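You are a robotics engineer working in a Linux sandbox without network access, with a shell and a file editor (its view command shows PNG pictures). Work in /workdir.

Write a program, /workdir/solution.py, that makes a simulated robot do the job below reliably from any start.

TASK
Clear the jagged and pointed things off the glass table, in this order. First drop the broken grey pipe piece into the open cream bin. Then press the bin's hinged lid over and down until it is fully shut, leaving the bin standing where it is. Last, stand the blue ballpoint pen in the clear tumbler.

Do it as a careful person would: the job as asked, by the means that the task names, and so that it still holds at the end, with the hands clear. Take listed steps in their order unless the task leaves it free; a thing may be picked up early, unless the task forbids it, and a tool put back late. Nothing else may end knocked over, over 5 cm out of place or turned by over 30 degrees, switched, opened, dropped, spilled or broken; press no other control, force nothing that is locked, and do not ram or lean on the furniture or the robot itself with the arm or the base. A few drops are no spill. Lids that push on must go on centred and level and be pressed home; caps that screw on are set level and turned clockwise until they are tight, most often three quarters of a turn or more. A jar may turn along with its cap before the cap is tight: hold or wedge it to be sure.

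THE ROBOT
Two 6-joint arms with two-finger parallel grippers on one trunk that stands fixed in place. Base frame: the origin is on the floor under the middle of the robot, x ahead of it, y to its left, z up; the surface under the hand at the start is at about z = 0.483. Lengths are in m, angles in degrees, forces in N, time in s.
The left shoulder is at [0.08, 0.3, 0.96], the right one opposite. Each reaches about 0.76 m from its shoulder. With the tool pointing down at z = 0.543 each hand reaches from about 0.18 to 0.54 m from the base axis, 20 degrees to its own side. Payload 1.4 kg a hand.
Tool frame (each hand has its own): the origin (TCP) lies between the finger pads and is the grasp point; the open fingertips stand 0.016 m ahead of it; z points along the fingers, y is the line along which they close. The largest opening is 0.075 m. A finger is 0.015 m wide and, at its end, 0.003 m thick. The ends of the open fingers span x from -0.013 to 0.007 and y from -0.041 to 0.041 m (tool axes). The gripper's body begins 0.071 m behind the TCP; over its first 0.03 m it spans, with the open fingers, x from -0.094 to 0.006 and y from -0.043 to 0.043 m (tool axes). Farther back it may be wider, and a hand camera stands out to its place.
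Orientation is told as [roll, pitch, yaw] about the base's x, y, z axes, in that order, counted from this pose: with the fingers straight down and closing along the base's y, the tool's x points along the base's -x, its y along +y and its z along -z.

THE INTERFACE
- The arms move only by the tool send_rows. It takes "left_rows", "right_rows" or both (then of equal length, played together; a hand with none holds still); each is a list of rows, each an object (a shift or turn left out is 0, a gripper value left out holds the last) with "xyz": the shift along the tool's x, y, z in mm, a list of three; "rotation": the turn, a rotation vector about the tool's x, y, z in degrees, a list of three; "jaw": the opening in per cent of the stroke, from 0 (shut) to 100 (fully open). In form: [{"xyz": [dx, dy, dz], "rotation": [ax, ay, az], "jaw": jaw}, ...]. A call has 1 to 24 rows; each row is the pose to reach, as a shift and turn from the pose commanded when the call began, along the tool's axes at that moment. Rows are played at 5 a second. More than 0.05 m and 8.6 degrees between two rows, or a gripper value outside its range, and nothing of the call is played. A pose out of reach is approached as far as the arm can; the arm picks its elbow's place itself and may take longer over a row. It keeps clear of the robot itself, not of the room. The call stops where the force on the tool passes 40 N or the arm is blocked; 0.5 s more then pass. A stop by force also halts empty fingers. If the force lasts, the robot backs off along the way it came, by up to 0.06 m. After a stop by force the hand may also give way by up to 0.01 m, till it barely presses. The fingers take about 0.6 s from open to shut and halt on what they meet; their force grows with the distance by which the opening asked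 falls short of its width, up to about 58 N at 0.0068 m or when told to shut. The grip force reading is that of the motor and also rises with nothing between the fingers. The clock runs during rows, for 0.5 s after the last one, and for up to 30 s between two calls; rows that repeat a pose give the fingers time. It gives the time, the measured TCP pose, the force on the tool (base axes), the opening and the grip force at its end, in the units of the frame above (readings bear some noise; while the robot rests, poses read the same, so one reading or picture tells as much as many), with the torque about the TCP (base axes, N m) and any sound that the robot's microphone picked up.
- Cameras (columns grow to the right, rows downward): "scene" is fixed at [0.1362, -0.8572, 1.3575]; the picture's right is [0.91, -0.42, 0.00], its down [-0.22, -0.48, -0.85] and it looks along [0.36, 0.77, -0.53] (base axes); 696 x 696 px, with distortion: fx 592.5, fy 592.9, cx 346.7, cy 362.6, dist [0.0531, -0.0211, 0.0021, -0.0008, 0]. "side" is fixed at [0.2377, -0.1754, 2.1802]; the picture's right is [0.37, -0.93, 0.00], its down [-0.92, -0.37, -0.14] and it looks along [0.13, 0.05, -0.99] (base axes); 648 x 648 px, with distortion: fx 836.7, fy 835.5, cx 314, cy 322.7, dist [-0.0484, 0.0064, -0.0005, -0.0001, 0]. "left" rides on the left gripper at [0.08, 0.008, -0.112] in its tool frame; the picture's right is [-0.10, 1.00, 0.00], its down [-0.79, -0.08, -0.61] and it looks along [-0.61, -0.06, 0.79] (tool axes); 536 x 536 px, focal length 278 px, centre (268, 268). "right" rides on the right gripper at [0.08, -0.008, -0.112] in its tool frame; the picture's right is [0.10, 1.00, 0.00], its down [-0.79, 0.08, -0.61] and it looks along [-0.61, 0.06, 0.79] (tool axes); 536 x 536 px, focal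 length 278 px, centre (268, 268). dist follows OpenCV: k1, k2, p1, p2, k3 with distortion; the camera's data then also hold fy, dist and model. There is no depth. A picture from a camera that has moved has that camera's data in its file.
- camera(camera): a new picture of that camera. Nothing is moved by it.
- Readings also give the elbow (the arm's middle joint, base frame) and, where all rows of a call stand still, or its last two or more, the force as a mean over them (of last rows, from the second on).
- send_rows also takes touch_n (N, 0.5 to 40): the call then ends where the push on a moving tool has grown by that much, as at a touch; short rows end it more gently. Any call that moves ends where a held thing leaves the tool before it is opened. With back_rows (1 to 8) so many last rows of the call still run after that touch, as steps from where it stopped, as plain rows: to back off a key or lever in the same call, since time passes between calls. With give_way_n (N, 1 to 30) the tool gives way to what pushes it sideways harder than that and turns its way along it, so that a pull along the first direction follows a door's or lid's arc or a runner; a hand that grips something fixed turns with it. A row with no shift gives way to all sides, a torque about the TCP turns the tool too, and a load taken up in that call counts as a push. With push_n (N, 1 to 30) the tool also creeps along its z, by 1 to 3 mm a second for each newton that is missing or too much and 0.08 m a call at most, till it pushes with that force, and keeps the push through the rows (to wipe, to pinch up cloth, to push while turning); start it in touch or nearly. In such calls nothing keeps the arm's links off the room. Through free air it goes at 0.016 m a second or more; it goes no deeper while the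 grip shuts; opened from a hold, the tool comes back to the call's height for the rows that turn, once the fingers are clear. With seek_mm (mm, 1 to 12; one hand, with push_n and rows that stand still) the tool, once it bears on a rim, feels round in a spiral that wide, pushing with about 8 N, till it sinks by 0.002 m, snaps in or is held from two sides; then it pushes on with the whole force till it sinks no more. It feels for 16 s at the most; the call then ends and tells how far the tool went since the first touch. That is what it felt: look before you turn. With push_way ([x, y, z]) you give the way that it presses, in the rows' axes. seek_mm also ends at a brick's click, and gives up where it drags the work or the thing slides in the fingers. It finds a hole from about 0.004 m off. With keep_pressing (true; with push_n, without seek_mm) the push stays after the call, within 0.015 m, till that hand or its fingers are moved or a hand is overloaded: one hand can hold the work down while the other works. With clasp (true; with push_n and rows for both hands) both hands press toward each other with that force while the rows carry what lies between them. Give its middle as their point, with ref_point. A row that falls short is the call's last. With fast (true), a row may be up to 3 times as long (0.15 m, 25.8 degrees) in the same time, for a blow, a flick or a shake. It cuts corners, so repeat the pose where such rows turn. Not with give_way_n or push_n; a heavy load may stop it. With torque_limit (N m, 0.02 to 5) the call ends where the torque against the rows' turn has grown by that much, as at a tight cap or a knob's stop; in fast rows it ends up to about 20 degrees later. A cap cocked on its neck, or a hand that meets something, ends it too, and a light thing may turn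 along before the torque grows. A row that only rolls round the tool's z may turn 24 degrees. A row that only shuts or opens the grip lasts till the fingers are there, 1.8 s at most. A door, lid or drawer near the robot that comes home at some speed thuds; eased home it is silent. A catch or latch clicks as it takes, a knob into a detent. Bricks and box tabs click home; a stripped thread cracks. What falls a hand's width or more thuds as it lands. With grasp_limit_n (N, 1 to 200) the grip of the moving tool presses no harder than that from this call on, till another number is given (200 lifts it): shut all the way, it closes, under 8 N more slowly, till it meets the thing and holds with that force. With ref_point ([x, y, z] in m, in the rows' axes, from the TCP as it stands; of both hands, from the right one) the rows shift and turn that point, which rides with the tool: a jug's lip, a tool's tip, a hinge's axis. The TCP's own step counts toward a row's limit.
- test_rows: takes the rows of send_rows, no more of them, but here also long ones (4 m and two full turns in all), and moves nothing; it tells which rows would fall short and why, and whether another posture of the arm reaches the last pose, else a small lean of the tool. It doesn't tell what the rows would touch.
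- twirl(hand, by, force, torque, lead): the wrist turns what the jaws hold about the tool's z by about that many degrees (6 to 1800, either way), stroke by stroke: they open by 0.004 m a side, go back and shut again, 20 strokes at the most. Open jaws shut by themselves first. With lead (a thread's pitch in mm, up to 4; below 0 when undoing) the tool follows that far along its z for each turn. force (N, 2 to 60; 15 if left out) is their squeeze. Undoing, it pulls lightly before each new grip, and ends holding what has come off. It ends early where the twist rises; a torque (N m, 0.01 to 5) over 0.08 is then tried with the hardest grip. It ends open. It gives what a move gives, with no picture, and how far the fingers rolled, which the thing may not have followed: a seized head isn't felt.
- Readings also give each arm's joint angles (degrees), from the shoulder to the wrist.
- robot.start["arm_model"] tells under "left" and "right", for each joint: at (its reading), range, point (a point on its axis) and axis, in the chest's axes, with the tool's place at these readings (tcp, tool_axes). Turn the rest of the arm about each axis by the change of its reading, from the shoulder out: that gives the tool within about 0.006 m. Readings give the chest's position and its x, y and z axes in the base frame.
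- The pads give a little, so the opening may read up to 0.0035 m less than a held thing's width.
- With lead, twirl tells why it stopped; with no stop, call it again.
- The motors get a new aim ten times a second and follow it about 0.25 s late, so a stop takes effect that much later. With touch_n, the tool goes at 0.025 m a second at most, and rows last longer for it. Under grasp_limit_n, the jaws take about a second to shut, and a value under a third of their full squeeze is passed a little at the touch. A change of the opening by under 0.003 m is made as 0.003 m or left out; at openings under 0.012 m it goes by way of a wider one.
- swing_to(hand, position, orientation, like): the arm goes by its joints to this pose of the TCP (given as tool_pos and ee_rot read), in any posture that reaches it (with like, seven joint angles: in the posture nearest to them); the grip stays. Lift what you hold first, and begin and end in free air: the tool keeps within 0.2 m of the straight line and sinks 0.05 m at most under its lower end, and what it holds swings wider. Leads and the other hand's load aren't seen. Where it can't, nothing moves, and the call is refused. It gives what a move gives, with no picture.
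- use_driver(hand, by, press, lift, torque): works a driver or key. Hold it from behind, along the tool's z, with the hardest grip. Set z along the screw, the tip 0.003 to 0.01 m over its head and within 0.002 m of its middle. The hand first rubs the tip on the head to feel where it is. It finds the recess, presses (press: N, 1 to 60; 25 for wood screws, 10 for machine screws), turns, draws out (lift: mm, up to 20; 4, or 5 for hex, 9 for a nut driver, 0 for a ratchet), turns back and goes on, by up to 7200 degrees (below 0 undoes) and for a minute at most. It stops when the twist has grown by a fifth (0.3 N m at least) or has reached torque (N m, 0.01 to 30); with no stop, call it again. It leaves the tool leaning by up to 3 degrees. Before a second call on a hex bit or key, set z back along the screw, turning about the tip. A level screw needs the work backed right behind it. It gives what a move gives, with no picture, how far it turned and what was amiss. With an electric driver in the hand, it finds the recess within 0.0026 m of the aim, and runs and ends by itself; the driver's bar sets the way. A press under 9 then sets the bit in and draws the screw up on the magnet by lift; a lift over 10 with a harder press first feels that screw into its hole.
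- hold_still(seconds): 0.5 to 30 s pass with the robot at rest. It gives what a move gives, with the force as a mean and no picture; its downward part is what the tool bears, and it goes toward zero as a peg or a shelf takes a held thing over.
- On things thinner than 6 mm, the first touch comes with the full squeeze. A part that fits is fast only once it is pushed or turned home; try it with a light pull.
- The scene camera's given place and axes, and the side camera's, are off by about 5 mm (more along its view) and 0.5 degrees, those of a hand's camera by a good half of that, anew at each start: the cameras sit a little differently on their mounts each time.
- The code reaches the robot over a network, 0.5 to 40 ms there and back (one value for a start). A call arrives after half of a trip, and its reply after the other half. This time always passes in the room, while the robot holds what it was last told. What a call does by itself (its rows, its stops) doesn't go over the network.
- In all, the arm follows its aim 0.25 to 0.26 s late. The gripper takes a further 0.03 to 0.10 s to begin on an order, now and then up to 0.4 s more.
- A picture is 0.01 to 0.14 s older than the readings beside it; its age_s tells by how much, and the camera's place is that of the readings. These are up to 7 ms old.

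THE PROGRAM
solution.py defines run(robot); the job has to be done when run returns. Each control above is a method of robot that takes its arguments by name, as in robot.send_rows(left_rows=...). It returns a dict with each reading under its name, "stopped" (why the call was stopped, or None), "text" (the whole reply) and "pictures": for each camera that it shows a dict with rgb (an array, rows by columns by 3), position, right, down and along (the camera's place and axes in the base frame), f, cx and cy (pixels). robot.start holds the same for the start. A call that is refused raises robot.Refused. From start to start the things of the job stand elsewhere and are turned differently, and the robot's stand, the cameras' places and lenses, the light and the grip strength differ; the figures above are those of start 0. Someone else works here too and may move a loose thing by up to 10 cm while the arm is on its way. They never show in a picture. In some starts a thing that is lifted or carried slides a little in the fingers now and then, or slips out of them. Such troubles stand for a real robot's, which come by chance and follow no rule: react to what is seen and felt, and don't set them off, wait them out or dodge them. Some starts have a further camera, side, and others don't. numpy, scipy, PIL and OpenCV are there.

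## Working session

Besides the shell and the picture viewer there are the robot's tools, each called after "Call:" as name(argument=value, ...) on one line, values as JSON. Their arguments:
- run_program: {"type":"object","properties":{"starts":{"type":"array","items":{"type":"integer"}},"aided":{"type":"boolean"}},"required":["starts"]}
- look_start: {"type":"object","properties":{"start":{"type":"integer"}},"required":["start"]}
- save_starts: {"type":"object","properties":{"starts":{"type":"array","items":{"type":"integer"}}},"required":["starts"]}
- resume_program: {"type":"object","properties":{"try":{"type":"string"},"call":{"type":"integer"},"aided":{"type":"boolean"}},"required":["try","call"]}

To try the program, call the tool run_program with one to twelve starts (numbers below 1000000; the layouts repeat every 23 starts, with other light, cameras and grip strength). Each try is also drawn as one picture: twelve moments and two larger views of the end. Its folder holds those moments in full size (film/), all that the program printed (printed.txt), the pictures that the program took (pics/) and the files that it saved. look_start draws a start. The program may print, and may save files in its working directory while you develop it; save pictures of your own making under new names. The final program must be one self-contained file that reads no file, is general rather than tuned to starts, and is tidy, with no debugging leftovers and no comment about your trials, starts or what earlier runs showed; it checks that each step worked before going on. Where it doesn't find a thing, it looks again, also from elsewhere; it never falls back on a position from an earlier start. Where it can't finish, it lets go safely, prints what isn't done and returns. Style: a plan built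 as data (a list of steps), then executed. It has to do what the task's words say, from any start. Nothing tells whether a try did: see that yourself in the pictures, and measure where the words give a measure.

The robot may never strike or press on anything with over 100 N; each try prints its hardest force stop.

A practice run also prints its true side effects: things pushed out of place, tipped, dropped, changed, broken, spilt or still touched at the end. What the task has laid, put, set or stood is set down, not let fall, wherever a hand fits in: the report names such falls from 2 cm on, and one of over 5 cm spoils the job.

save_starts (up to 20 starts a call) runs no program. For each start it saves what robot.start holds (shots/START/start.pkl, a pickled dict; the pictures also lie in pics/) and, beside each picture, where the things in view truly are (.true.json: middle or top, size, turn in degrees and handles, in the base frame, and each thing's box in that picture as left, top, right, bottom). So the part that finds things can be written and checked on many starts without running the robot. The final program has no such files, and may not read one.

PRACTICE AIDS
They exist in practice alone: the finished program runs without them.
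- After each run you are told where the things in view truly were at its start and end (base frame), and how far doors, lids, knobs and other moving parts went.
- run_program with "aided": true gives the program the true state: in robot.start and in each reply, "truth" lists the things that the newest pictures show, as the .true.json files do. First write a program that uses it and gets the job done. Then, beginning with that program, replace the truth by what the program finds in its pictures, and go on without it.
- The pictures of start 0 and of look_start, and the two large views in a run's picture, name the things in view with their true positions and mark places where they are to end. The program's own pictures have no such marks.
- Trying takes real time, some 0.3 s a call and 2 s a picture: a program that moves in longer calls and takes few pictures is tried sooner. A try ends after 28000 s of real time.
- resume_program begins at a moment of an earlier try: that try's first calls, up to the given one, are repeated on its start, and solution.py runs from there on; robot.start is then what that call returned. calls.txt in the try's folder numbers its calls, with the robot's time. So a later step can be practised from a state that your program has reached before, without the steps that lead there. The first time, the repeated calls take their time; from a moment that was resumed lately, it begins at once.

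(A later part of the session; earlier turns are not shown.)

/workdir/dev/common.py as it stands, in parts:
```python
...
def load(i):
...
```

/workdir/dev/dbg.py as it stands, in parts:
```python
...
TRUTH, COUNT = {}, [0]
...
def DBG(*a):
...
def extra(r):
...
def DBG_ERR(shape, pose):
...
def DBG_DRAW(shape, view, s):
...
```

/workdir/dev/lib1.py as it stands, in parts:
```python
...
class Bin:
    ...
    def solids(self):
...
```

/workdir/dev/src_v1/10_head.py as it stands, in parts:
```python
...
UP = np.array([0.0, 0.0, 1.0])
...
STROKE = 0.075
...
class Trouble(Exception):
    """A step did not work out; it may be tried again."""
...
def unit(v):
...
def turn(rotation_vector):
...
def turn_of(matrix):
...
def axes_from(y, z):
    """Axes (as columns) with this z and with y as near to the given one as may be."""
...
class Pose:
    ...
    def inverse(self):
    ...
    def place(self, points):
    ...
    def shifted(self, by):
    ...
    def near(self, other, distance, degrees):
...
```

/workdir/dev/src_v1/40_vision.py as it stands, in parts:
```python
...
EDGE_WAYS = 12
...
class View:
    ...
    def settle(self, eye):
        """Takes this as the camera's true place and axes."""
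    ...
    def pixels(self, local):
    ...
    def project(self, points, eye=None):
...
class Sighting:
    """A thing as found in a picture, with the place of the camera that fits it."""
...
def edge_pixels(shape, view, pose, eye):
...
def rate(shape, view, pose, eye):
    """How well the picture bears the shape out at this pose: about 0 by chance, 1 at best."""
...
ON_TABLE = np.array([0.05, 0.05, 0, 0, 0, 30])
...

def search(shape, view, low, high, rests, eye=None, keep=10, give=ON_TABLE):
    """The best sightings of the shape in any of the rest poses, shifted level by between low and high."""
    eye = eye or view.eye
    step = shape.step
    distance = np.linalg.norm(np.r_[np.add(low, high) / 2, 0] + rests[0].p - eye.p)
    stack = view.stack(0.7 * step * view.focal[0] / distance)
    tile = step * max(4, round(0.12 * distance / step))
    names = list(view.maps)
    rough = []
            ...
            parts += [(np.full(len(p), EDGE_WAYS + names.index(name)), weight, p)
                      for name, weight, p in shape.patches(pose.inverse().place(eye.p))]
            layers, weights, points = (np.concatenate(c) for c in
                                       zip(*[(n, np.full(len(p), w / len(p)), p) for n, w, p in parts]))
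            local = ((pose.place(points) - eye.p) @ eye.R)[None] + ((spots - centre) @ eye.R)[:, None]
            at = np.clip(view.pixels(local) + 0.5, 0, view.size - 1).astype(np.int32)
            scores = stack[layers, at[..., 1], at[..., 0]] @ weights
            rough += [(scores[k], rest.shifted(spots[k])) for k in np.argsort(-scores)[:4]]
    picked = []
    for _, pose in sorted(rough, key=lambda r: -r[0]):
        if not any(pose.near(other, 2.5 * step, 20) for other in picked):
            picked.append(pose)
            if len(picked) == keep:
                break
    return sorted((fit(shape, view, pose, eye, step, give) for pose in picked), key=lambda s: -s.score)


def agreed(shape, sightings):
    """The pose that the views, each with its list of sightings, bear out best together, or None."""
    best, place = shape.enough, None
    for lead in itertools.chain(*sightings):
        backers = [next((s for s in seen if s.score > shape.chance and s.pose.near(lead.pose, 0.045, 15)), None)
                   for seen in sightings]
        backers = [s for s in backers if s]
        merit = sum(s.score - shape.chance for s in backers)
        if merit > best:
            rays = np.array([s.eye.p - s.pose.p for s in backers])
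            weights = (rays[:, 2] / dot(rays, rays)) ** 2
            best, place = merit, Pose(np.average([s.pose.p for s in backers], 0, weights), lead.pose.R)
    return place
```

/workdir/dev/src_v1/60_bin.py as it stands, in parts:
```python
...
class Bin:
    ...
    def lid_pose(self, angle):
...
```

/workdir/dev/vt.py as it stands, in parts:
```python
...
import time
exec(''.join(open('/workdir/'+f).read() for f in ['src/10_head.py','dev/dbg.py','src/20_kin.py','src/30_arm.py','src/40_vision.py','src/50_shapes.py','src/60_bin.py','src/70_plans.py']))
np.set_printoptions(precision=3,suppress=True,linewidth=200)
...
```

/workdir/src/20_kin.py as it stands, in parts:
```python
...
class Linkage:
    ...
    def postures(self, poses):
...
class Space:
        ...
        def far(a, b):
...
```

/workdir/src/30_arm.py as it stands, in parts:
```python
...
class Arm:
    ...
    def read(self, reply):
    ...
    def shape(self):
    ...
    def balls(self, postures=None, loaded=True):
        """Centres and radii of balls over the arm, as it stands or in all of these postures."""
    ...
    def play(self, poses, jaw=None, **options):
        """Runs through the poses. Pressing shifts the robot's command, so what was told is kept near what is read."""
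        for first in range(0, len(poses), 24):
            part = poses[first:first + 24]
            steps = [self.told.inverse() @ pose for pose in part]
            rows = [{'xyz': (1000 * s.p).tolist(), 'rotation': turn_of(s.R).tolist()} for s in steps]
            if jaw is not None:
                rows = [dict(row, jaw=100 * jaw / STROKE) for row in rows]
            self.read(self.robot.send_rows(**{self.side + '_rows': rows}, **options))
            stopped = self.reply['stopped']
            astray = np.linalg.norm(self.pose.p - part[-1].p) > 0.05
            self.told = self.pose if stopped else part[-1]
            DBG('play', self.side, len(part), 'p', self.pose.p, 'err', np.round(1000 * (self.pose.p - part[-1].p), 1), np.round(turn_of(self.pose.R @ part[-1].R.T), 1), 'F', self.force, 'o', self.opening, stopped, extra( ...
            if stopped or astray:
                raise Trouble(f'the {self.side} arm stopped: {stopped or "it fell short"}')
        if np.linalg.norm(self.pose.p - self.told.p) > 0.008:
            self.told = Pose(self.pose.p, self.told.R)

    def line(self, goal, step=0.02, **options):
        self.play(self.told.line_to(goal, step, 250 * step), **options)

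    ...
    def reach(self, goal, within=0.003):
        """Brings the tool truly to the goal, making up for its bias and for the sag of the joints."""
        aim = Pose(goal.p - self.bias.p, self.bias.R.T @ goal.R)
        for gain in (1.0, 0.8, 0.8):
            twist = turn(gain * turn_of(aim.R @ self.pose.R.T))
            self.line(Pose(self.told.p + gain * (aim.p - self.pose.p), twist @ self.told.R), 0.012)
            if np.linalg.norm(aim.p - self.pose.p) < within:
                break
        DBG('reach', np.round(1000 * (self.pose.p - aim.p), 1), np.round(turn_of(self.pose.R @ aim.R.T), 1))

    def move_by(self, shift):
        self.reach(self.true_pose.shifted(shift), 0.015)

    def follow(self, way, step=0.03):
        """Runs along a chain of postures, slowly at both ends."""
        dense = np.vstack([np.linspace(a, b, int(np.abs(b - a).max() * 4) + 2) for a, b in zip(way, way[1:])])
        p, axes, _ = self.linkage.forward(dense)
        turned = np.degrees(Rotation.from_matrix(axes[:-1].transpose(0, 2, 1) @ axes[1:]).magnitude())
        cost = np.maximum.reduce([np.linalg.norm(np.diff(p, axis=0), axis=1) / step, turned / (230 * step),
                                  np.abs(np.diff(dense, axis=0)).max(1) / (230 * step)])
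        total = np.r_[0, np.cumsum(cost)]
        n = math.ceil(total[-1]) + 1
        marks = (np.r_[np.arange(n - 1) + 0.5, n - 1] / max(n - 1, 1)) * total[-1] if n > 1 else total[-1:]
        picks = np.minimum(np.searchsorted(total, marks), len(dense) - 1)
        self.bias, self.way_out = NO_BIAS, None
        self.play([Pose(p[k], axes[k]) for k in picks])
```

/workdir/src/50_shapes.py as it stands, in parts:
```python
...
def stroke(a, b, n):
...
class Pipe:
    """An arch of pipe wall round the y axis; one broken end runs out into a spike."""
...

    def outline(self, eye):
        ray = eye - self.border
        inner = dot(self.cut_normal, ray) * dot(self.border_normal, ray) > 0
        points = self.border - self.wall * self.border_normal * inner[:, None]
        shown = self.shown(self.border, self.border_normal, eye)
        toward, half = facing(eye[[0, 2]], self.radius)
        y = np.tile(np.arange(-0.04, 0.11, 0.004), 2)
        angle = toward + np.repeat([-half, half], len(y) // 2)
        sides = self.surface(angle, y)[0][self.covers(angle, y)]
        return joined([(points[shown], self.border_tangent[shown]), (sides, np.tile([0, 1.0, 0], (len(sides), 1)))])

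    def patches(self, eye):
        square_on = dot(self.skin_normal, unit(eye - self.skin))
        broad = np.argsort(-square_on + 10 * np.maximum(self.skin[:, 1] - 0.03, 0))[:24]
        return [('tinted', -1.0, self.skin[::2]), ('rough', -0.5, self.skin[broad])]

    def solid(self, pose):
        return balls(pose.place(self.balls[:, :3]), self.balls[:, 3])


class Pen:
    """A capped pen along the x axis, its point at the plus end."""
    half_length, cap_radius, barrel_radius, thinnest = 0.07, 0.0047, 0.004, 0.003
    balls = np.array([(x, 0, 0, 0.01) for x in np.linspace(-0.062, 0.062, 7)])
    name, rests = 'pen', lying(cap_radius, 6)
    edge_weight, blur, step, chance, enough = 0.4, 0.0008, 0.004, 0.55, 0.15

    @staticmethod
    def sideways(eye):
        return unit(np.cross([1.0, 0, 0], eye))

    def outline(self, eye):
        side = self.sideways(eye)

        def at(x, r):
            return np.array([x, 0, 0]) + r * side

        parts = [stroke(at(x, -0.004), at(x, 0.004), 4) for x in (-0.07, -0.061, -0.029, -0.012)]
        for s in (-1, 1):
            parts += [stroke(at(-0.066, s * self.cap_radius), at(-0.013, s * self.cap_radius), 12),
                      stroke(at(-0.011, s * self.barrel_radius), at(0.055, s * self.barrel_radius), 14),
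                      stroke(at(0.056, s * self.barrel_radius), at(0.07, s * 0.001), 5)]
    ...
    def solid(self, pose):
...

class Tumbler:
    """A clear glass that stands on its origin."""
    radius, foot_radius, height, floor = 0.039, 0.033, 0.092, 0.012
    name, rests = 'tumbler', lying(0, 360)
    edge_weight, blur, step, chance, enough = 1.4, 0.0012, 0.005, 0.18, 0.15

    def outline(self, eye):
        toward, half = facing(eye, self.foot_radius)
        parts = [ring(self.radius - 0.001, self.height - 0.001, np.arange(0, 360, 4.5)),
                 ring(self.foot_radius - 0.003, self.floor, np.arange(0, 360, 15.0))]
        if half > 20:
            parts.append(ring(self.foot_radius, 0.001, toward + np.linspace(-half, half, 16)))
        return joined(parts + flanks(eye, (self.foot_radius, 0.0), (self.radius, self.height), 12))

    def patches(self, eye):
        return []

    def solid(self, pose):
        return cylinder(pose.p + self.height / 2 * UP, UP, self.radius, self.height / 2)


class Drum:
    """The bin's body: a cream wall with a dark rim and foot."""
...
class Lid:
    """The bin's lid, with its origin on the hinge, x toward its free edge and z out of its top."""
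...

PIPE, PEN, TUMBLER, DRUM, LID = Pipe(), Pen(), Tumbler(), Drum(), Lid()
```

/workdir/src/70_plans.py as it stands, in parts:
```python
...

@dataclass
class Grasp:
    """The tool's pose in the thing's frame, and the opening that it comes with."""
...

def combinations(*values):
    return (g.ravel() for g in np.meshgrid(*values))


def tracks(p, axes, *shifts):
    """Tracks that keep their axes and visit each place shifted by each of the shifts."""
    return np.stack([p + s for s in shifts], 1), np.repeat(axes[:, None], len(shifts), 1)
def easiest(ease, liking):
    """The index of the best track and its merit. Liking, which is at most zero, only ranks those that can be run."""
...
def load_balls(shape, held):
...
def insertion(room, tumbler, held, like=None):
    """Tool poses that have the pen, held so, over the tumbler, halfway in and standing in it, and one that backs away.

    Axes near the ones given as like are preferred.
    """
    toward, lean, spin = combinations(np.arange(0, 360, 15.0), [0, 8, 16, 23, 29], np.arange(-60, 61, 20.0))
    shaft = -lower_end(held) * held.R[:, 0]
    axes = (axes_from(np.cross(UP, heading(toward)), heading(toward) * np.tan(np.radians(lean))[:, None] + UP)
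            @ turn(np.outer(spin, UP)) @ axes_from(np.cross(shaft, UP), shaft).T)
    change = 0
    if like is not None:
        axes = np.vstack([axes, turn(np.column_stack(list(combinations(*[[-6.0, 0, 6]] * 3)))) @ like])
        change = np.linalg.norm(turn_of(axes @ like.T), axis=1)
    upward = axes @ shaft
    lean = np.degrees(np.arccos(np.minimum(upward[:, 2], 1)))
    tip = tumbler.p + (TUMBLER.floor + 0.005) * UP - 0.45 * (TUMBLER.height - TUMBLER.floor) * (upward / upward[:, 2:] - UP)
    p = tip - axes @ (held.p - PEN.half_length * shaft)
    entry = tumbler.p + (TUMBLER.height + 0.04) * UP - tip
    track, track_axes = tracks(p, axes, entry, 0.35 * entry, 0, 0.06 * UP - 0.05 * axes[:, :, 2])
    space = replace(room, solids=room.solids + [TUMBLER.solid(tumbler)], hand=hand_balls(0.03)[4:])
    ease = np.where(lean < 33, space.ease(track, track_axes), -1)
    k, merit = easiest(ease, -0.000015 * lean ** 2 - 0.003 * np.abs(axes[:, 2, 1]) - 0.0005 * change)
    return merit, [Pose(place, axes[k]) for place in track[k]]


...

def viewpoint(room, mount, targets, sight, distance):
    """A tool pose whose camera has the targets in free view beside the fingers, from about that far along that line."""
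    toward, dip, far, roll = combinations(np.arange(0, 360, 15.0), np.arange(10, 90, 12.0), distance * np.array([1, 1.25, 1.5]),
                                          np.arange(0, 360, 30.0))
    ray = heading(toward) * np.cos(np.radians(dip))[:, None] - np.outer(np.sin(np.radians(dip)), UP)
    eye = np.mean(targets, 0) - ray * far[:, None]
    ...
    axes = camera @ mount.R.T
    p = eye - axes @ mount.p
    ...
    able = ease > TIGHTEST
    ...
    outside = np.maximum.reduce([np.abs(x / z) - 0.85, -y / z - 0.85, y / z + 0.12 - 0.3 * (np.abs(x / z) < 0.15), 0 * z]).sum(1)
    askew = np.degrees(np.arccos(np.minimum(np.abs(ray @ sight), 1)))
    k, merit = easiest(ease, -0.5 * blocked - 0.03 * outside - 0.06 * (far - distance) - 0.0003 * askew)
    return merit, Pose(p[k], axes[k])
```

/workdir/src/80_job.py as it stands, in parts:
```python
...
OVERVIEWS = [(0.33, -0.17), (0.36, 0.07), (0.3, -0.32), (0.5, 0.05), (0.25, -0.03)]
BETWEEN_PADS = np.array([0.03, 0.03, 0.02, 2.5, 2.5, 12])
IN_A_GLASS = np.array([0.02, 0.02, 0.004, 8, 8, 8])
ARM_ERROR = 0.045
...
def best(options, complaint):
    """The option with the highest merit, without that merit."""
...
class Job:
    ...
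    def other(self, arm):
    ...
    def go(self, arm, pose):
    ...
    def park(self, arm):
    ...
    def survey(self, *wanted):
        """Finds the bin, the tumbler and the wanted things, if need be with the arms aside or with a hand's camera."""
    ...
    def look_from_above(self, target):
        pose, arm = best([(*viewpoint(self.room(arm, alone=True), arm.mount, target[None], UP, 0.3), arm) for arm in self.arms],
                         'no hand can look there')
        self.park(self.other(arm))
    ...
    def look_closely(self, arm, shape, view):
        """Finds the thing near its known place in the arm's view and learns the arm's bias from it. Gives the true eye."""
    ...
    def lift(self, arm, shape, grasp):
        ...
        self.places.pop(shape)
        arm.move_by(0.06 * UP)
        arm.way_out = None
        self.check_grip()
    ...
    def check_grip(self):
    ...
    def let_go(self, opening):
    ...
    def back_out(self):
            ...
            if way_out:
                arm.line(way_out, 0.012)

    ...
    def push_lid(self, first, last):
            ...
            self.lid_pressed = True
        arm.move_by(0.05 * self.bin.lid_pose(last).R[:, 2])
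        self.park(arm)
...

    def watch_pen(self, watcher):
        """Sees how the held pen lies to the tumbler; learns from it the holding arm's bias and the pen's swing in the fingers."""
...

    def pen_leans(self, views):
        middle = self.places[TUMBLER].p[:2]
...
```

```bash
cd /workdir; cat > dev/log.sh <<'E'
#!/bin/bash
# usage: log.sh run [from-pattern]
grep -v -E '^(play|reach)' runs/$1/printed.txt | sed -n "/${2:-.}/,\$p" | cut -c1-${3:-170}
E
chmod +x dev/log.sh; dev/log.sh 012_start1 take_pen | head -70; echo; dev/log.sh 012_start2 stand_pen | head -40
```

```text
===== take_pen
find tumbler [0.264 0.035 0.483] ERR [  5.  -3. -12.] yaw -0/138 tilt None
find pen [0.314 0.126 0.488] ERR [ 3. -4. -0.] yaw 171/172 tilt 7
best 0.0898 no hand can get at the pen
grasp left [-0.048  0.     0.013] 0.03 [-0.138  0.021 -0.99 ] [[-27.475  93.779  52.582  41.213  -2.582 -18.714]]
close pen [0.927 0.659 0.394 0.362]
  moved [-9.655  2.229  0.   ] bias [ 8.135 -2.044 -1.221] [0.091 0.547 0.083] ERR [-7. -1. -0.] yaw 172/172 tilt 7
close pen [0.927 0.696 0.439 0.415]
  moved [-4.6    2.651  0.   ] bias [ 4.904 -2.469 -0.206] [ 0.071 -0.041  0.06 ] ERR [-2. -1. -0.] yaw 172/172 tilt 7
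close pen [0.914 0.705 0.491 0.385]
  moved [-0.65   3.017  0.   ] bias [ 2.378 -3.463 -0.018] [-0.101 -0.807  0.064] ERR [ 2. -1. -0.] yaw 172/172 tilt 7
snap left [('broken', [0.545, -0.181, 0.534], 101.0, 0), ('ballpo', [0.311, 0.13, 0.488], 172.0, 7)]
snap left [('broken', [0.545, -0.181, 0.534], 101.0, 0), ('ballpo', [0.307, 0.128, 0.543], 172.0, 6)]
===== stand_pen
find tumbler [0.263 0.038 0.483] ERR [  4.  -0. -46.] yaw 0/138 tilt 0
best 0.0505 the pen cannot be brought into the tumbler
insertion [[-35.83   43.195 125.799 -28.679 -50.288  34.005]
 [-34.584  62.212 120.322 -41.038 -51.074  35.531]
 [-33.886  71.999 115.297 -45.115 -51.505  36.409]
 [-25.497  48.621 127.93  -24.727 -56.096  48.333]] [-0.101  0.377 -0.92 ]
best 0.0296 the other hand cannot watch the tumbler
close tumbler [0.711 0.117 0.101 0.078]
  moved [-7.897  6.956 -0.   ] bias [ 6.768 -7.187 -4.88 ] [-2.585  5.039 -0.654] ERR [ -4.   7. -46.] yaw 0/138 tilt 0
watch [0.922 0.916 0.911 0.908]
  pen [-0.108  0.505 -0.856] swing -7.3913 bias [ 12.116 -31.46    4.606] ERR [ 13. -28.   8.] yaw 102/102 tilt 65
best 0.0445 the pen cannot be brought into the tumbler
close tumbler [0.716 0.474 0.095]
  moved [-11.699   3.396  -0.   ] bias [ 9.022 -4.519 -6.86 ] [-2.971  5.96  -0.293] ERR [ -8.   3. -46.] yaw -0/138 tilt 0
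watch [0.903 0.892 0.888 0.875]
  pen [-0.113  0.507 -0.855] swing -0.8586 bias [ 19.512 -43.347   8.884] ERR [ 19. -39.  13.] yaw 103/99 tilt 66
best 0.043 the pen cannot be brought into the tumbler
close tumbler [0.718 0.501 0.207]
  moved [-11.27    3.598  -0.   ] bias [ 8.665 -4.732 -6.7  ] [-2.945  5.854 -0.266] ERR [ -7.   4. -46.] yaw 0/138 tilt 0
watch [0.891 0.891 0.889 0.881]
  pen [-0.111  0.484 -0.868] swing 1.5963 bias [ 18.683 -38.558   8.075] ERR [ 18. -35.  11.] yaw 103/99 tilt 66
best 0.0458 the pen cannot be brought into the tumbler
close tumbler [ 0.619  0.423 -0.059]
  moved [-3.557 -1.755 -0.   ] bias [ 0.962  0.714 -6.227] [-2.869  5.329 -0.185] ERR [ -5.   4. -46.] yaw -0/134 tilt 0
watch [0.834 0.832 0.828 0.569]
  pen [-0.103  0.583 -0.806] swing -6.7933 bias [ 16.482 -43.911  25.649] ERR [ 16. -44.  28.] yaw 100/97 tilt 58
best 0.0341 the pen cannot be brought into the tumbler
close tumbler [0.706 0.053 0.01  0.01 ]
  moved [ 13.274 -24.394  -0.   ] bias [-15.884  23.847  -6.827] [-2.07   4.571 -0.02 ] ERR [ -2.  10. -46.] yaw -0/130 tilt 0
watch [0.604 0.589 0.575 0.412]
  pen [ 0.103  0.658 -0.746] swing -13.8556 bias [-1.054  8.981 19.734] ERR [-6.  9. 15.] yaw 81/76 tilt 50
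best -0.0133 the pen cannot be brought into the tumbler
stand_pen: the pen cannot be brought into the tumbler
===== recover
recover: the left arm stopped: it fell short
===== pen_is_in_tumbler
===== take_pen
===== stand_pen
find tumbler [0.279 0.003 0.483] ERR [  2.  -3. -46.] yaw -0/130 tilt 0
best -0.0082 the pen cannot be brought into the tumbler
stand_pen: the pen cannot be brought into the tumbler
===== recover
recover: the left arm stopped: it fell short
===== pen_is_in_tumbler
===== take_pen
===== stand_pen
find tumbler [0.28  0.003 0.483] ERR [  3.  -3. -12.] yaw 0/130 tilt None
best -0.008 the pen cannot be brought into the tumbler
stand_pen: the pen cannot be brought into the tumbler
===== recover
find tumbler [0.28  0.004 0.483] ERR [  3.  -2. -12.] yaw -0/130 tilt None
best 0.06 there is no free spot on the table
recover: the left arm stopped: it fell short
===== pen_is_in_tumbler
===== take_pen
===== stand_pen

===== stand_pen
find tumbler [0.248 0.116 0.483] ERR [  0.   3. -46.] yaw -0/108 tilt 0
best 0.0403 the pen cannot be brought into the tumbler
insertion [[47.386 68.775 72.865 34.548 57.921 94.496]
 [46.487 83.141 62.559 31.921 57.969 92.805]
 [46.003 91.76  54.172 32.462 57.986 91.893]
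 [40.327 76.314 63.829 47.285 57.697 81.232]] [ 0.195 -0.195 -0.961]
best 0.0464 the other hand cannot watch the tumbler
close tumbler [0.739 0.716 0.011 0.008]
  moved [-0.153  3.901  0.   ] bias [-0.846 -3.246 -0.221] [1.514 1.646 0.186] ERR [  0.   7. -46.] yaw -0/108 tilt 0
watch [0.749 0.738 0.734 0.719]
  pen [ 0.265 -0.298 -0.917] swing 7.0038 bias [-22.591 -24.067  -5.775] ERR [-16. -31.   1.] yaw -48/-45 tilt 70
best 0.0307 the pen cannot be brought into the tumbler
close tumbler [ 0.684  0.01  -0.022 -0.035]
  moved [-0.676  3.655  0.   ] bias [-0.566 -3.154 -0.373] [1.411 1.686 0.096] ERR [ -0.   7. -46.] yaw -0/108 tilt 0
watch [0.721 0.687 0.664 0.643]
  pen [ 0.243 -0.237 -0.941] swing -3.0647 bias [ -5.939   6.909 -10.032] ERR [-1.  1. -4.] yaw -44/-46 tilt 71
best 0.0352 the pen cannot be brought into the tumbler
close tumbler [ 0.719 -0.029 -0.036 -0.043]
  moved [-1.911  5.208  0.   ] bias [ 0.523 -4.688 -0.915] [1.736 2.123 0.116] ERR [ -2.   8. -46.] yaw -0/108 tilt 0
watch [0.802 0.679 0.671 0.67 ]
  pen [ 0.217 -0.294 -0.931] swing 1.4038 bias [-16.432 -10.822  -7.658] ERR [ -9. -17.  -2.] yaw -54/-47 tilt 71
best 0.0331 the pen cannot be brought into the tumbler
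close tumbler [ 0.685  0.674 -0.025 -0.04 ]
  moved [-0.832  2.714  0.   ] bias [-0.407 -2.198  2.857] [2.36  1.364 0.057] ERR [ -1.   6. -46.] yaw 0/108 tilt 0
watch [0.584 0.577 0.567 0.552]
  pen [ 0.307 -0.265 -0.914] swing 2.6242 bias [-28.167 -38.326 -32.611] ERR [-19. -46. -26.] yaw -41/-44 tilt 71
best 0.0295 the pen cannot be brought into the tumbler
close tumbler [ 0.578 -0.    -0.013 -0.035]
  moved [ 4.021 20.113  0.   ] bias [ -5.113 -20.      1.568] [0.836 1.465 0.064] ERR [ -1.   3. -46.] yaw -0/98 tilt 0
watch [0.797 0.61  0.539 0.527]
  pen [ 0.243 -0.299 -0.922] swing -0.3716 bias [-10.926  -9.661  -8.458] ERR [ -4. -15.  -2.] yaw -51/-49 tilt 70
best 0.0305 the pen cannot be brought into the tumbler
snap left [('ballpo', [0.24, 0.139, 0.565], -50.0, 69)]
===== pen_is_in_tumbler
leans [array([0.764, 0.642, 0.461]), array([0.738, 0.39 , 0.352])]
   [ 0.365 -0.503 -0.783] ERR [ 1. -1.  1.] yaw -54/-55 tilt 52
===== clear_hands
===== hands_are_clear
The job is done.
```

```bash
cd /workdir; rm -f dev/m?.jpg; R=runs/012_start1; S=runs/012_start2; ls $R/*.jpg $S/*.jpg | tr '\n' ' '; python dev/mont.py dev/m1.jpg 3 536 $R/fit08.jpg $R/fit10.jpg $R/fit12.jpg $S/fit08.jpg $S/fit10.jpg $S/fit14.jpg
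```

```text
runs/012_start1/fit01.jpg runs/012_start1/fit02.jpg runs/012_start1/fit03.jpg runs/012_start1/fit04.jpg runs/012_start1/fit05.jpg runs/012_start1/fit06.jpg runs/012_start1/fit07.jpg runs/012_start1/fit08.jpg runs/012_start1/fit09.jpg runs/012_start1/fit10.jpg runs/012_start1/fit11.jpg runs/012_start1/fit12.jpg runs/012_start1/fit13.jpg runs/012_start1/fit14.jpg runs/012_start1/fit15.jpg runs/012_start1/fit16.jpg runs/012_start2/fit01.jpg runs/012_start2/fit02.jpg runs/012_start2/fit03.jpg runs/012_start2/fit04.jpg runs/012_start2/fit05.jpg runs/012_start2/fit06.jpg runs/012_start2/fit07.jpg runs/012_start2/fit08.jpg runs/012_start2/fit09.jpg runs/012_start2/fit10.jpg runs/012_start2/fit11.jpg runs/012_start2/fit12.jpg runs/012_start2/fit13.jpg runs/012_start2/fit14.jpg runs/012_start2/fit15.jpg runs/012_start2/fit16.jpg 
```

View /workdir/dev/m1.jpg

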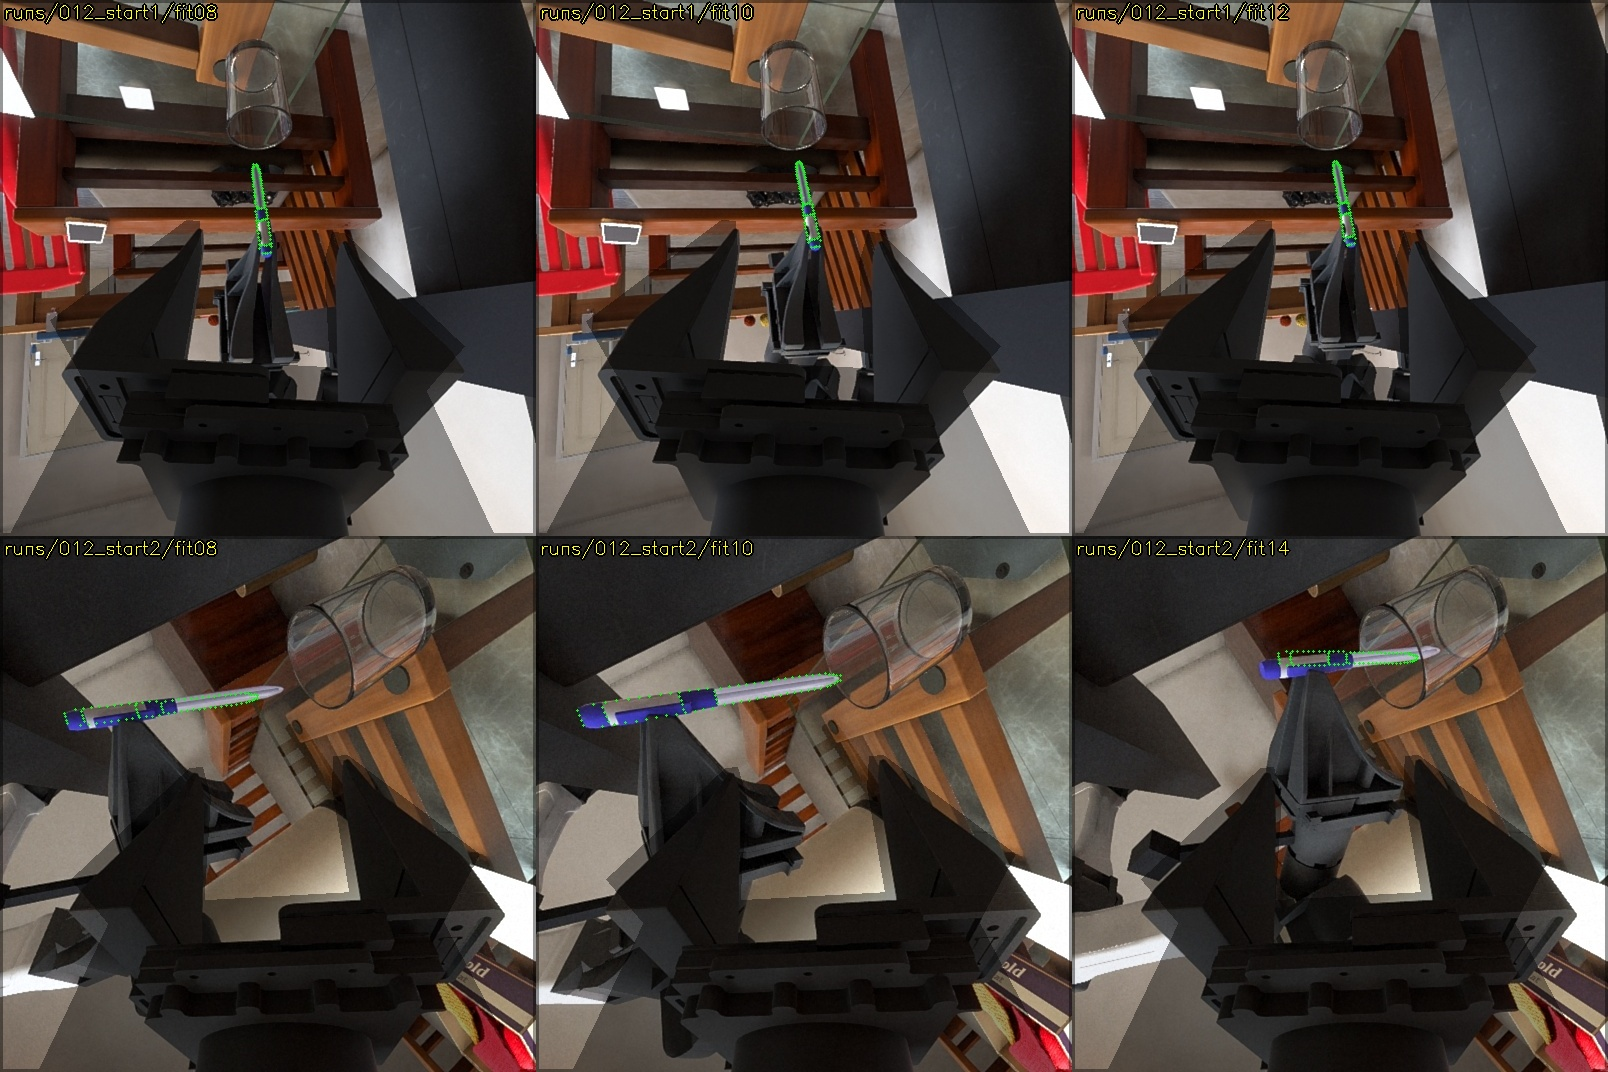

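```bash
cd /workdir; grep -n -B14 -m1 'fell short' runs/012_start1/printed.txt | cut -c1-190; sed -n 1,3p runs/012_start1/calls.txt | cut -c1-200
```

```text
150-  pen [-0.103  0.583 -0.806] swing -6.7933 bias [ 16.482 -43.911  25.649] ERR [ 16. -44.  28.] yaw 100/97 tilt 58
151-best 0.0341 the pen cannot be brought into the tumbler
152-play left 6 p [0.252 0.037 0.608] err [  5.4 -15.3  33.2] [-6.3 -2.2 -3.1] F [-2.4  3.  16.4] o 0.0114 None ([], 187.4)
153-play left 3 p [0.252 0.036 0.605] err [  6.9 -16.8  18.9] [-13.1  -4.7  -6.8] F [-3.5  0.3 20.2] o 0.0114 None ([], 188.6)
154-play left 3 p [0.252 0.048 0.581] err [ 6.5 -4.  -4.1] [-13.7  -5.4  -6.5] F [-3.7 -1.5 15.6] o 0.0116 None ([], 189.7)
155-reach [ 8.2 -8.2  0.7] [-2.3 -1.3 -0.6]
156-close tumbler [0.706 0.053 0.01  0.01 ]
157-  moved [ 13.274 -24.394  -0.   ] bias [-15.884  23.847  -6.827] [-2.07   4.571 -0.02 ] ERR [ -2.  10. -46.] yaw -0/130 tilt 0
158-watch [0.604 0.589 0.575 0.412]
159-  pen [ 0.103  0.658 -0.746] swing -13.8556 bias [-1.054  8.981 19.734] ERR [-6.  9. 15.] yaw 81/76 tilt 50
160-best -0.0133 the pen cannot be brought into the tumbler
161-stand_pen: the pen cannot be brought into the tumbler
162-===== recover
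163-play left 11 p [0.233 0.073 0.659] err [-18.7  39.  -47.2] [ 0.4 -0.3  0.3] F [-0.2  0.1 -3.6] o 0.0116 None ([], 193.8)
164:recover: the left arm stopped: it fell short
1 0.1 s camera
2 0.2 s camera
3 19.0 s send_rows
```

```bash
cd /workdir; cat > dev/ed.py <<'E'
class Ed:
    def __init__(s,p): s.p='/workdir/src/'+p; s.s=open(s.p).read()
    def sub(s,old,new):
        assert old in s.s, (s.p,old); s.s=s.s.replace(old,new,1); return s
    def between(s,a,b,new):
        i=s.s.index(a); j=s.s.index(b,i) if b else len(s.s); s.s=s.s[:i]+new+s.s[j:]; return s
    def save(s): open(s.p,'w').write(s.s)
E
python - <<'E'
exec(open('/workdir/dev/ed.py').read())
e=Ed('10_head.py')
e.sub('''@dataclass
class Pose:''','''def combinations(*values):
    return [g.ravel() for g in np.meshgrid(*values)]


@dataclass
class Pose:''').save()
e=Ed('70_plans.py')
e.sub('''def combinations(*values):
    return (g.ravel() for g in np.meshgrid(*values))


''','').sub("np.column_stack(list(combinations(*[[-6.0, 0, 6]] * 3)))","np.column_stack(combinations(*[[-6.0, 0, 6]] * 3))")
e.sub('''def viewpoint(room, mount, targets, sight, distance):
    """A tool pose whose camera has the targets in free view beside the fingers, from about that far along that line."""''',
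'''def viewpoint(room, mount, targets, distance, wishes):
    """A tool pose whose camera has the targets in free view beside the fingers, from about that far.

    Each wish is a line and the least and greatest angle that the line of sight should make with it.
    """''')
e.sub('''    askew = np.degrees(np.arccos(np.minimum(np.abs(ray @ sight), 1)))
    k, merit = easiest(ease, -0.5 * blocked - 0.03 * outside - 0.06 * (far - distance) - 0.0003 * askew)
''','''    askew = 0
    for line, least, greatest in wishes:
        angle = np.degrees(np.arccos(np.minimum(np.abs(ray @ line), 1)))
        askew = askew + np.abs(angle - np.clip(angle, least, greatest))
    k, merit = easiest(ease, -0.3 * blocked - 0.02 * outside - 0.04 * (far - distance) - 0.0002 * askew)
''').save()

e=Ed('30_arm.py')
e.between('''            stopped = self.reply['stopped']''','    def line(','''            stopped = self.reply['stopped']
            self.told = self.pose if stopped else part[-1]
            DBG('play', self.side, len(part), 'p', self.pose.p, 'err', np.round(1000 * (self.pose.p - part[-1].p), 1), np.round(turn_of(self.pose.R @ part[-1].R.T), 1), 'F', self.force, 'o', self.opening, stopped, extra(self.reply))
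            if stopped:
                raise Trouble(f'the {self.side} arm stopped: {stopped}')
        if np.linalg.norm(self.pose.p - self.told.p) > 0.008:
            self.told = Pose(self.pose.p, self.told.R)

''')
e.sub('''            if np.linalg.norm(aim.p - self.pose.p) < within:
                break
''','''            miss = np.linalg.norm(aim.p - self.pose.p)
            if miss > 0.018:
                raise Trouble(f'the {self.side} arm is held back')
            if miss < within:
                break
''')
e.between('    def move_by(','    def follow(','''    def withdraw(self, goal):
        """Goes straight to the goal from where the tool may be pressing on something."""
        for _ in range(3):
            self.line(goal, 0.012)
            if self.pose.near(goal, 0.012, 10):
                return

''')
e.sub('''        self.play([Pose(p[k], axes[k]) for k in picks])
''','''        self.play([Pose(p[k], axes[k]) for k in picks])
        if not self.pose.near(Pose(p[-1], axes[-1]), 0.04, 15):
            raise Trouble(f'the {self.side} arm fell short')
''').save()

e=Ed('40_vision.py')
e.between('def search(','    picked = []','''def rough_scores(shape, view, eye, stack, pose, shifts):
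    """The shape's scores in the view's stack of maps, at this pose shifted by each of the shifts."""
    points, _, normals = edge_pixels(shape, view, pose, eye)
    ways = np.round(np.arctan2(normals[:, 1], normals[:, 0]) * EDGE_WAYS / np.pi).astype(int) % EDGE_WAYS
    parts = [(ways[::2], shape.edge_weight, points[::2])]
    parts += [(np.full(len(p), EDGE_WAYS + list(view.maps).index(name)), weight, p)
              for name, weight, p in shape.patches(pose.inverse().place(eye.p))]
    layers, weights, points = (np.concatenate(c) for c in zip(*[(n, np.full(len(p), w / len(p)), p) for n, w, p in parts]))
    local = ((pose.place(points) - eye.p) @ eye.R)[None] + (shifts @ eye.R)[:, None]
    at = np.clip(view.pixels(local) + 0.5, 0, view.size - 1).astype(np.int32)
    return stack[layers, at[..., 1], at[..., 0]] @ weights


def search(shape, view, low, high, rests, eye=None, keep=10, give=ON_TABLE):
    """The best sightings of the shape in any of the rest poses, shifted level by between low and high."""
    eye = eye or view.eye
    step = shape.step
    distance = np.linalg.norm(np.r_[np.add(low, high) / 2, 0] + rests[0].p - eye.p)
    stack = view.stack(0.7 * step * view.focal[0] / distance)
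    tile = step * max(4, round(0.12 * distance / step))
    rough = []
    for corner in itertools.product(*(np.arange(a, b + step / 2, tile) for a, b in zip(low, high))):
        spots = np.array([(x, y, 0) for x in np.arange(corner[0], min(corner[0] + tile, high[0] + step) - 1e-6, step)
                          for y in np.arange(corner[1], min(corner[1] + tile, high[1] + step) - 1e-6, step)])
        centre = spots.mean(0)
        seen = view.project(spots + rests[0].p, eye)
        if not ((seen > -20) & (seen < view.size + 20)).all(1).any():
            continue
        for rest in rests:
            scores = rough_scores(shape, view, eye, stack, rest.shifted(centre), spots - centre)
            rough += [(scores[k], rest.shifted(spots[k])) for k in np.argsort(-scores)[:4]]
''')
e.sub('def agreed(','''def triangulate(shape, views, rests, reach):
    """The pose, within reach of one of the rests, that views from known places bear out best together."""
    def ranked(poses, step, count):
        shifts = step * np.column_stack(combinations(*[np.arange(-count, count + 1)] * 3))
        stacks = [view.stack(0.7 * step * view.focal[0] / np.linalg.norm(rests[0].p - view.eye.p)) for view in views]
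        scores = [sum(rough_scores(shape, view, view.eye, stack, pose, shifts) for view, stack in zip(views, stacks))
                  for pose in poses]
        return sorted(((s.max(), pose.shifted(shifts[s.argmax()])) for s, pose in zip(scores, poses)), key=lambda r: -r[0])

    found = []
    for score, pose in ranked(rests, reach / 8, 8)[:4]:
        for step, angle in ((0.003, 3), (0.002, 2), (0.001, 1)):
            turns = turn(np.column_stack(combinations([0], [-angle, 0, angle], [-angle, 0, angle])))
            score, pose = ranked([Pose(pose.p, pose.R @ R) for R in turns], step, 3)[0]
        found.append((score, pose))
    return max(found, key=lambda r: r[0])[1]


def agreed(''').save()

e=Ed('50_shapes.py')
e.sub('class Tumbler:','''class HeldPen(Pen):
    """The pen between fingers, which hide the middle of its cap, as its clip may."""

    def patches(self, eye):
        around = np.vstack([self.spots(-0.07, 0.07, 8) + s * 0.014 * self.sideways(eye) for s in (-1, 1)])
        return [('blue', 0.25, self.spots(-0.0695, -0.062, 3)), ('blue', 0.25, self.spots(-0.028, -0.0125, 5)),
                ('blue', -0.25, self.spots(-0.079, -0.071, 3)), ('blue', -0.25, self.spots(-0.011, -0.002, 3)),
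                ('lilac', 0.1, self.spots(-0.008, 0.06, 8)), ('blue', -0.4, around)]


class Tumbler:''')
e.between('''    def patches(self, eye):
        def along(''','    def solid(','''    def patches(self, eye):
        around = [self.spots(-0.07, 0.07, 8) + s * 0.014 * self.sideways(eye) for s in (-1, 1)]
        around = np.vstack(around + [self.spots(-0.085, -0.077, 2), self.spots(-0.005, 0.02, 3)])
        return [('blue', 0.2, self.spots(-0.069, -0.062, 2)), ('blue', 0.3, self.spots(-0.027, -0.014, 4)),
                ('pale', 0.12, self.spots(-0.057, -0.033, 5)), ('blue', -0.3, self.spots(-0.055, -0.035, 4)),
                ('lilac', 0.1, self.spots(-0.008, 0.055, 8)), ('blue', -0.6, around)]

''')
e.sub('''    def outline(self, eye):
        side = self.sideways(eye)
''','''    @staticmethod
    def spots(first, last, n):
        return stroke([first, 0, 0], [last, 0, 0], n)[0]

    def outline(self, eye):
        side = self.sideways(eye)
''')
e.sub("PIPE, PEN, TUMBLER, DRUM, LID = Pipe(), Pen(), Tumbler(), Drum(), Lid()","PIPE, PEN, HELD_PEN, TUMBLER, DRUM, LID = Pipe(), Pen(), HeldPen(), Tumbler(), Drum(), Lid()").save()

e=Ed('80_job.py')
e.sub("BETWEEN_PADS = np.array([0.03, 0.03, 0.02, 2.5, 2.5, 12])\n","")
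e.sub("arm.mount, target[None], UP, 0.3), arm) for arm in self.arms],\n                         'no hand can look there')","arm.mount, target[None], 0.3, [(UP, 0, 10)]), arm)\n                          for arm in self.arms], 'no hand can look there')")
e.sub("        arm.move_by(0.06 * UP)\n","        arm.withdraw(arm.pose.shifted(0.06 * UP))\n")
e.sub("arm.line(way_out, 0.012)","arm.withdraw(way_out)")
e.sub("arm.move_by(0.05 * self.bin.lid_pose(last).R[:, 2])","arm.withdraw(arm.pose.shifted(0.05 * self.bin.lid_pose(last).R[:, 2]))")
e.between("    def watch_pen(","    def pen_leans(",'''    def watch(self, watcher):
        """The watcher's view, placed by the tumbler and told in the frame of the other tool as that is read."""
        view = self.view(watcher.side)
        eye = self.look_closely(watcher, TUMBLER, view)
        view.settle(self.other(watcher).pose.inverse() @ eye)
        return view

    def locate_pen(self, views):
        """Learns from such views the holding arm's bias and the pen's swing in the fingers. Tells if they show the pen."""
        arm, held = self.load.arm, self.load.held
        grip = np.array([held.inverse().p[0], 0, 0])

        def swung(angle):
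            axes = turn([0, angle, 0]) @ held.R
            return Pose(held.place(grip) - axes @ grip, axes)

        pen = triangulate(HELD_PEN, views, [swung(angle) for angle in range(-42, 43, 6)], ARM_ERROR)
        scores = [rate(HELD_PEN, view, pen, view.eye) for view in views]
        DBG_DUMP(views, held, arm.pose)
        DBG('  pen', np.array(scores), (arm.pose @ pen).R[:, 0], DBG_ERR(PEN, arm.pose @ pen))
        if min(scores) < 0.7 * PEN.chance:
            return False
        self.load.held = swung(turn_of(axes_from([0, 1, 0], pen.R[:, 0]) @ axes_from([0, 1, 0], held.R[:, 0]).T)[1])
        arm.bias = Pose(arm.pose.R @ (pen.p - self.load.held.p), np.eye(3))
        arm.load = load_balls(PEN, self.load.held)
        for view in views: DBG_DRAW(PEN, view, Sighting(0, pen, view.eye))
        DBG('  swing', turn_of(self.load.held.R @ held.R.T)[1], 'bias', 1000 * arm.bias.p)
        return True

    def plan_insertion(self, like=None):
        return best([insertion(self.room(self.load.arm, [TUMBLER]), self.places[TUMBLER], self.load.held, like)],
                    'the pen cannot be brought into the tumbler')[0]

    def watch_posts(self, watcher, track):
        """Two poses from which the watcher sees the tumbler and the pen over it: the second from the side, the first across that."""
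        arm, tumbler, pen = self.load.arm, self.places[TUMBLER], track[0] @ self.load.held
        room = self.room(watcher, [TUMBLER])
        room.solids.append(balls(*arm.balls(arm.linkage.postures(track), loaded=False)))
        targets = np.array([tumbler.p, tumbler.p + TUMBLER.height * UP, pen.p, track[0].p])
        posts, wishes = [], [(track[0].R[:, 1], 0, 30), (UP, 60, 90)]
        for _ in range(2):
            pose, = best([viewpoint(room, watcher.mount, targets, 0.22, wishes)], 'the other hand cannot watch the tumbler')
            posts.insert(0, pose)
            sight = unit(pen.p - (pose @ watcher.mount).p)
            DBG('post', sight, np.linalg.norm(pen.p - (pose @ watcher.mount).p))
            wishes = [(sight, 60, 90), (sight, 40, 90), (pen.R[:, 0], 35, 90)]
        return posts

    def stand_pen(self):
        """Lowers the pen into the tumbler by stages, guided by the other hand's camera."""
        arm = self.load.arm
        watcher = self.other(arm)
        self.survey()
        self.park(watcher)
        track = self.plan_insertion()
        DBG('insertion', arm.linkage.postures(track[::2]), (track[0] @ self.load.held).R[:, 0])
        self.go(arm, track[0])
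        watcher.grip(STROKE)
        views = []
        for post in self.watch_posts(watcher, track):
            self.go(watcher, post)
            views.append(self.watch(watcher))
        for stage in (0, 1, 2, 2):
            self.check_grip()
            if self.locate_pen(views):
                track = self.plan_insertion(track[0].R)
            elif stage < 2:
                raise Trouble('the pen is not seen over the tumbler')
            arm.reach(track[stage])
            arm.way_out = arm.way_out or arm.told
            views[1] = self.watch(watcher)
        self.let_go(0.035)
        arm.reach(track[3], 0.02)
        self.places[PEN] = Pose(self.places[TUMBLER].p + 0.1 * UP, turn([0, 90, 0]))

''').save()
E
cat >> dev/dbg.py <<'E'
def DBG_DUMP(views, held, tool):
    COUNT[0] += 1
    pickle.dump(dict(views=[dict(rgb=v.rgb.astype(np.uint8), clear=v.clear, eye=(v.eye.p, v.eye.R), f=v.focal[0]) for v in views], held=(held.p, held.R), tool=(tool.p, tool.R), truth=dict(TRUTH)), open('held%02d.pkl' % COUNT[0], 'wb'))


E
python dev/build.py
```

```text
1663 lines
```

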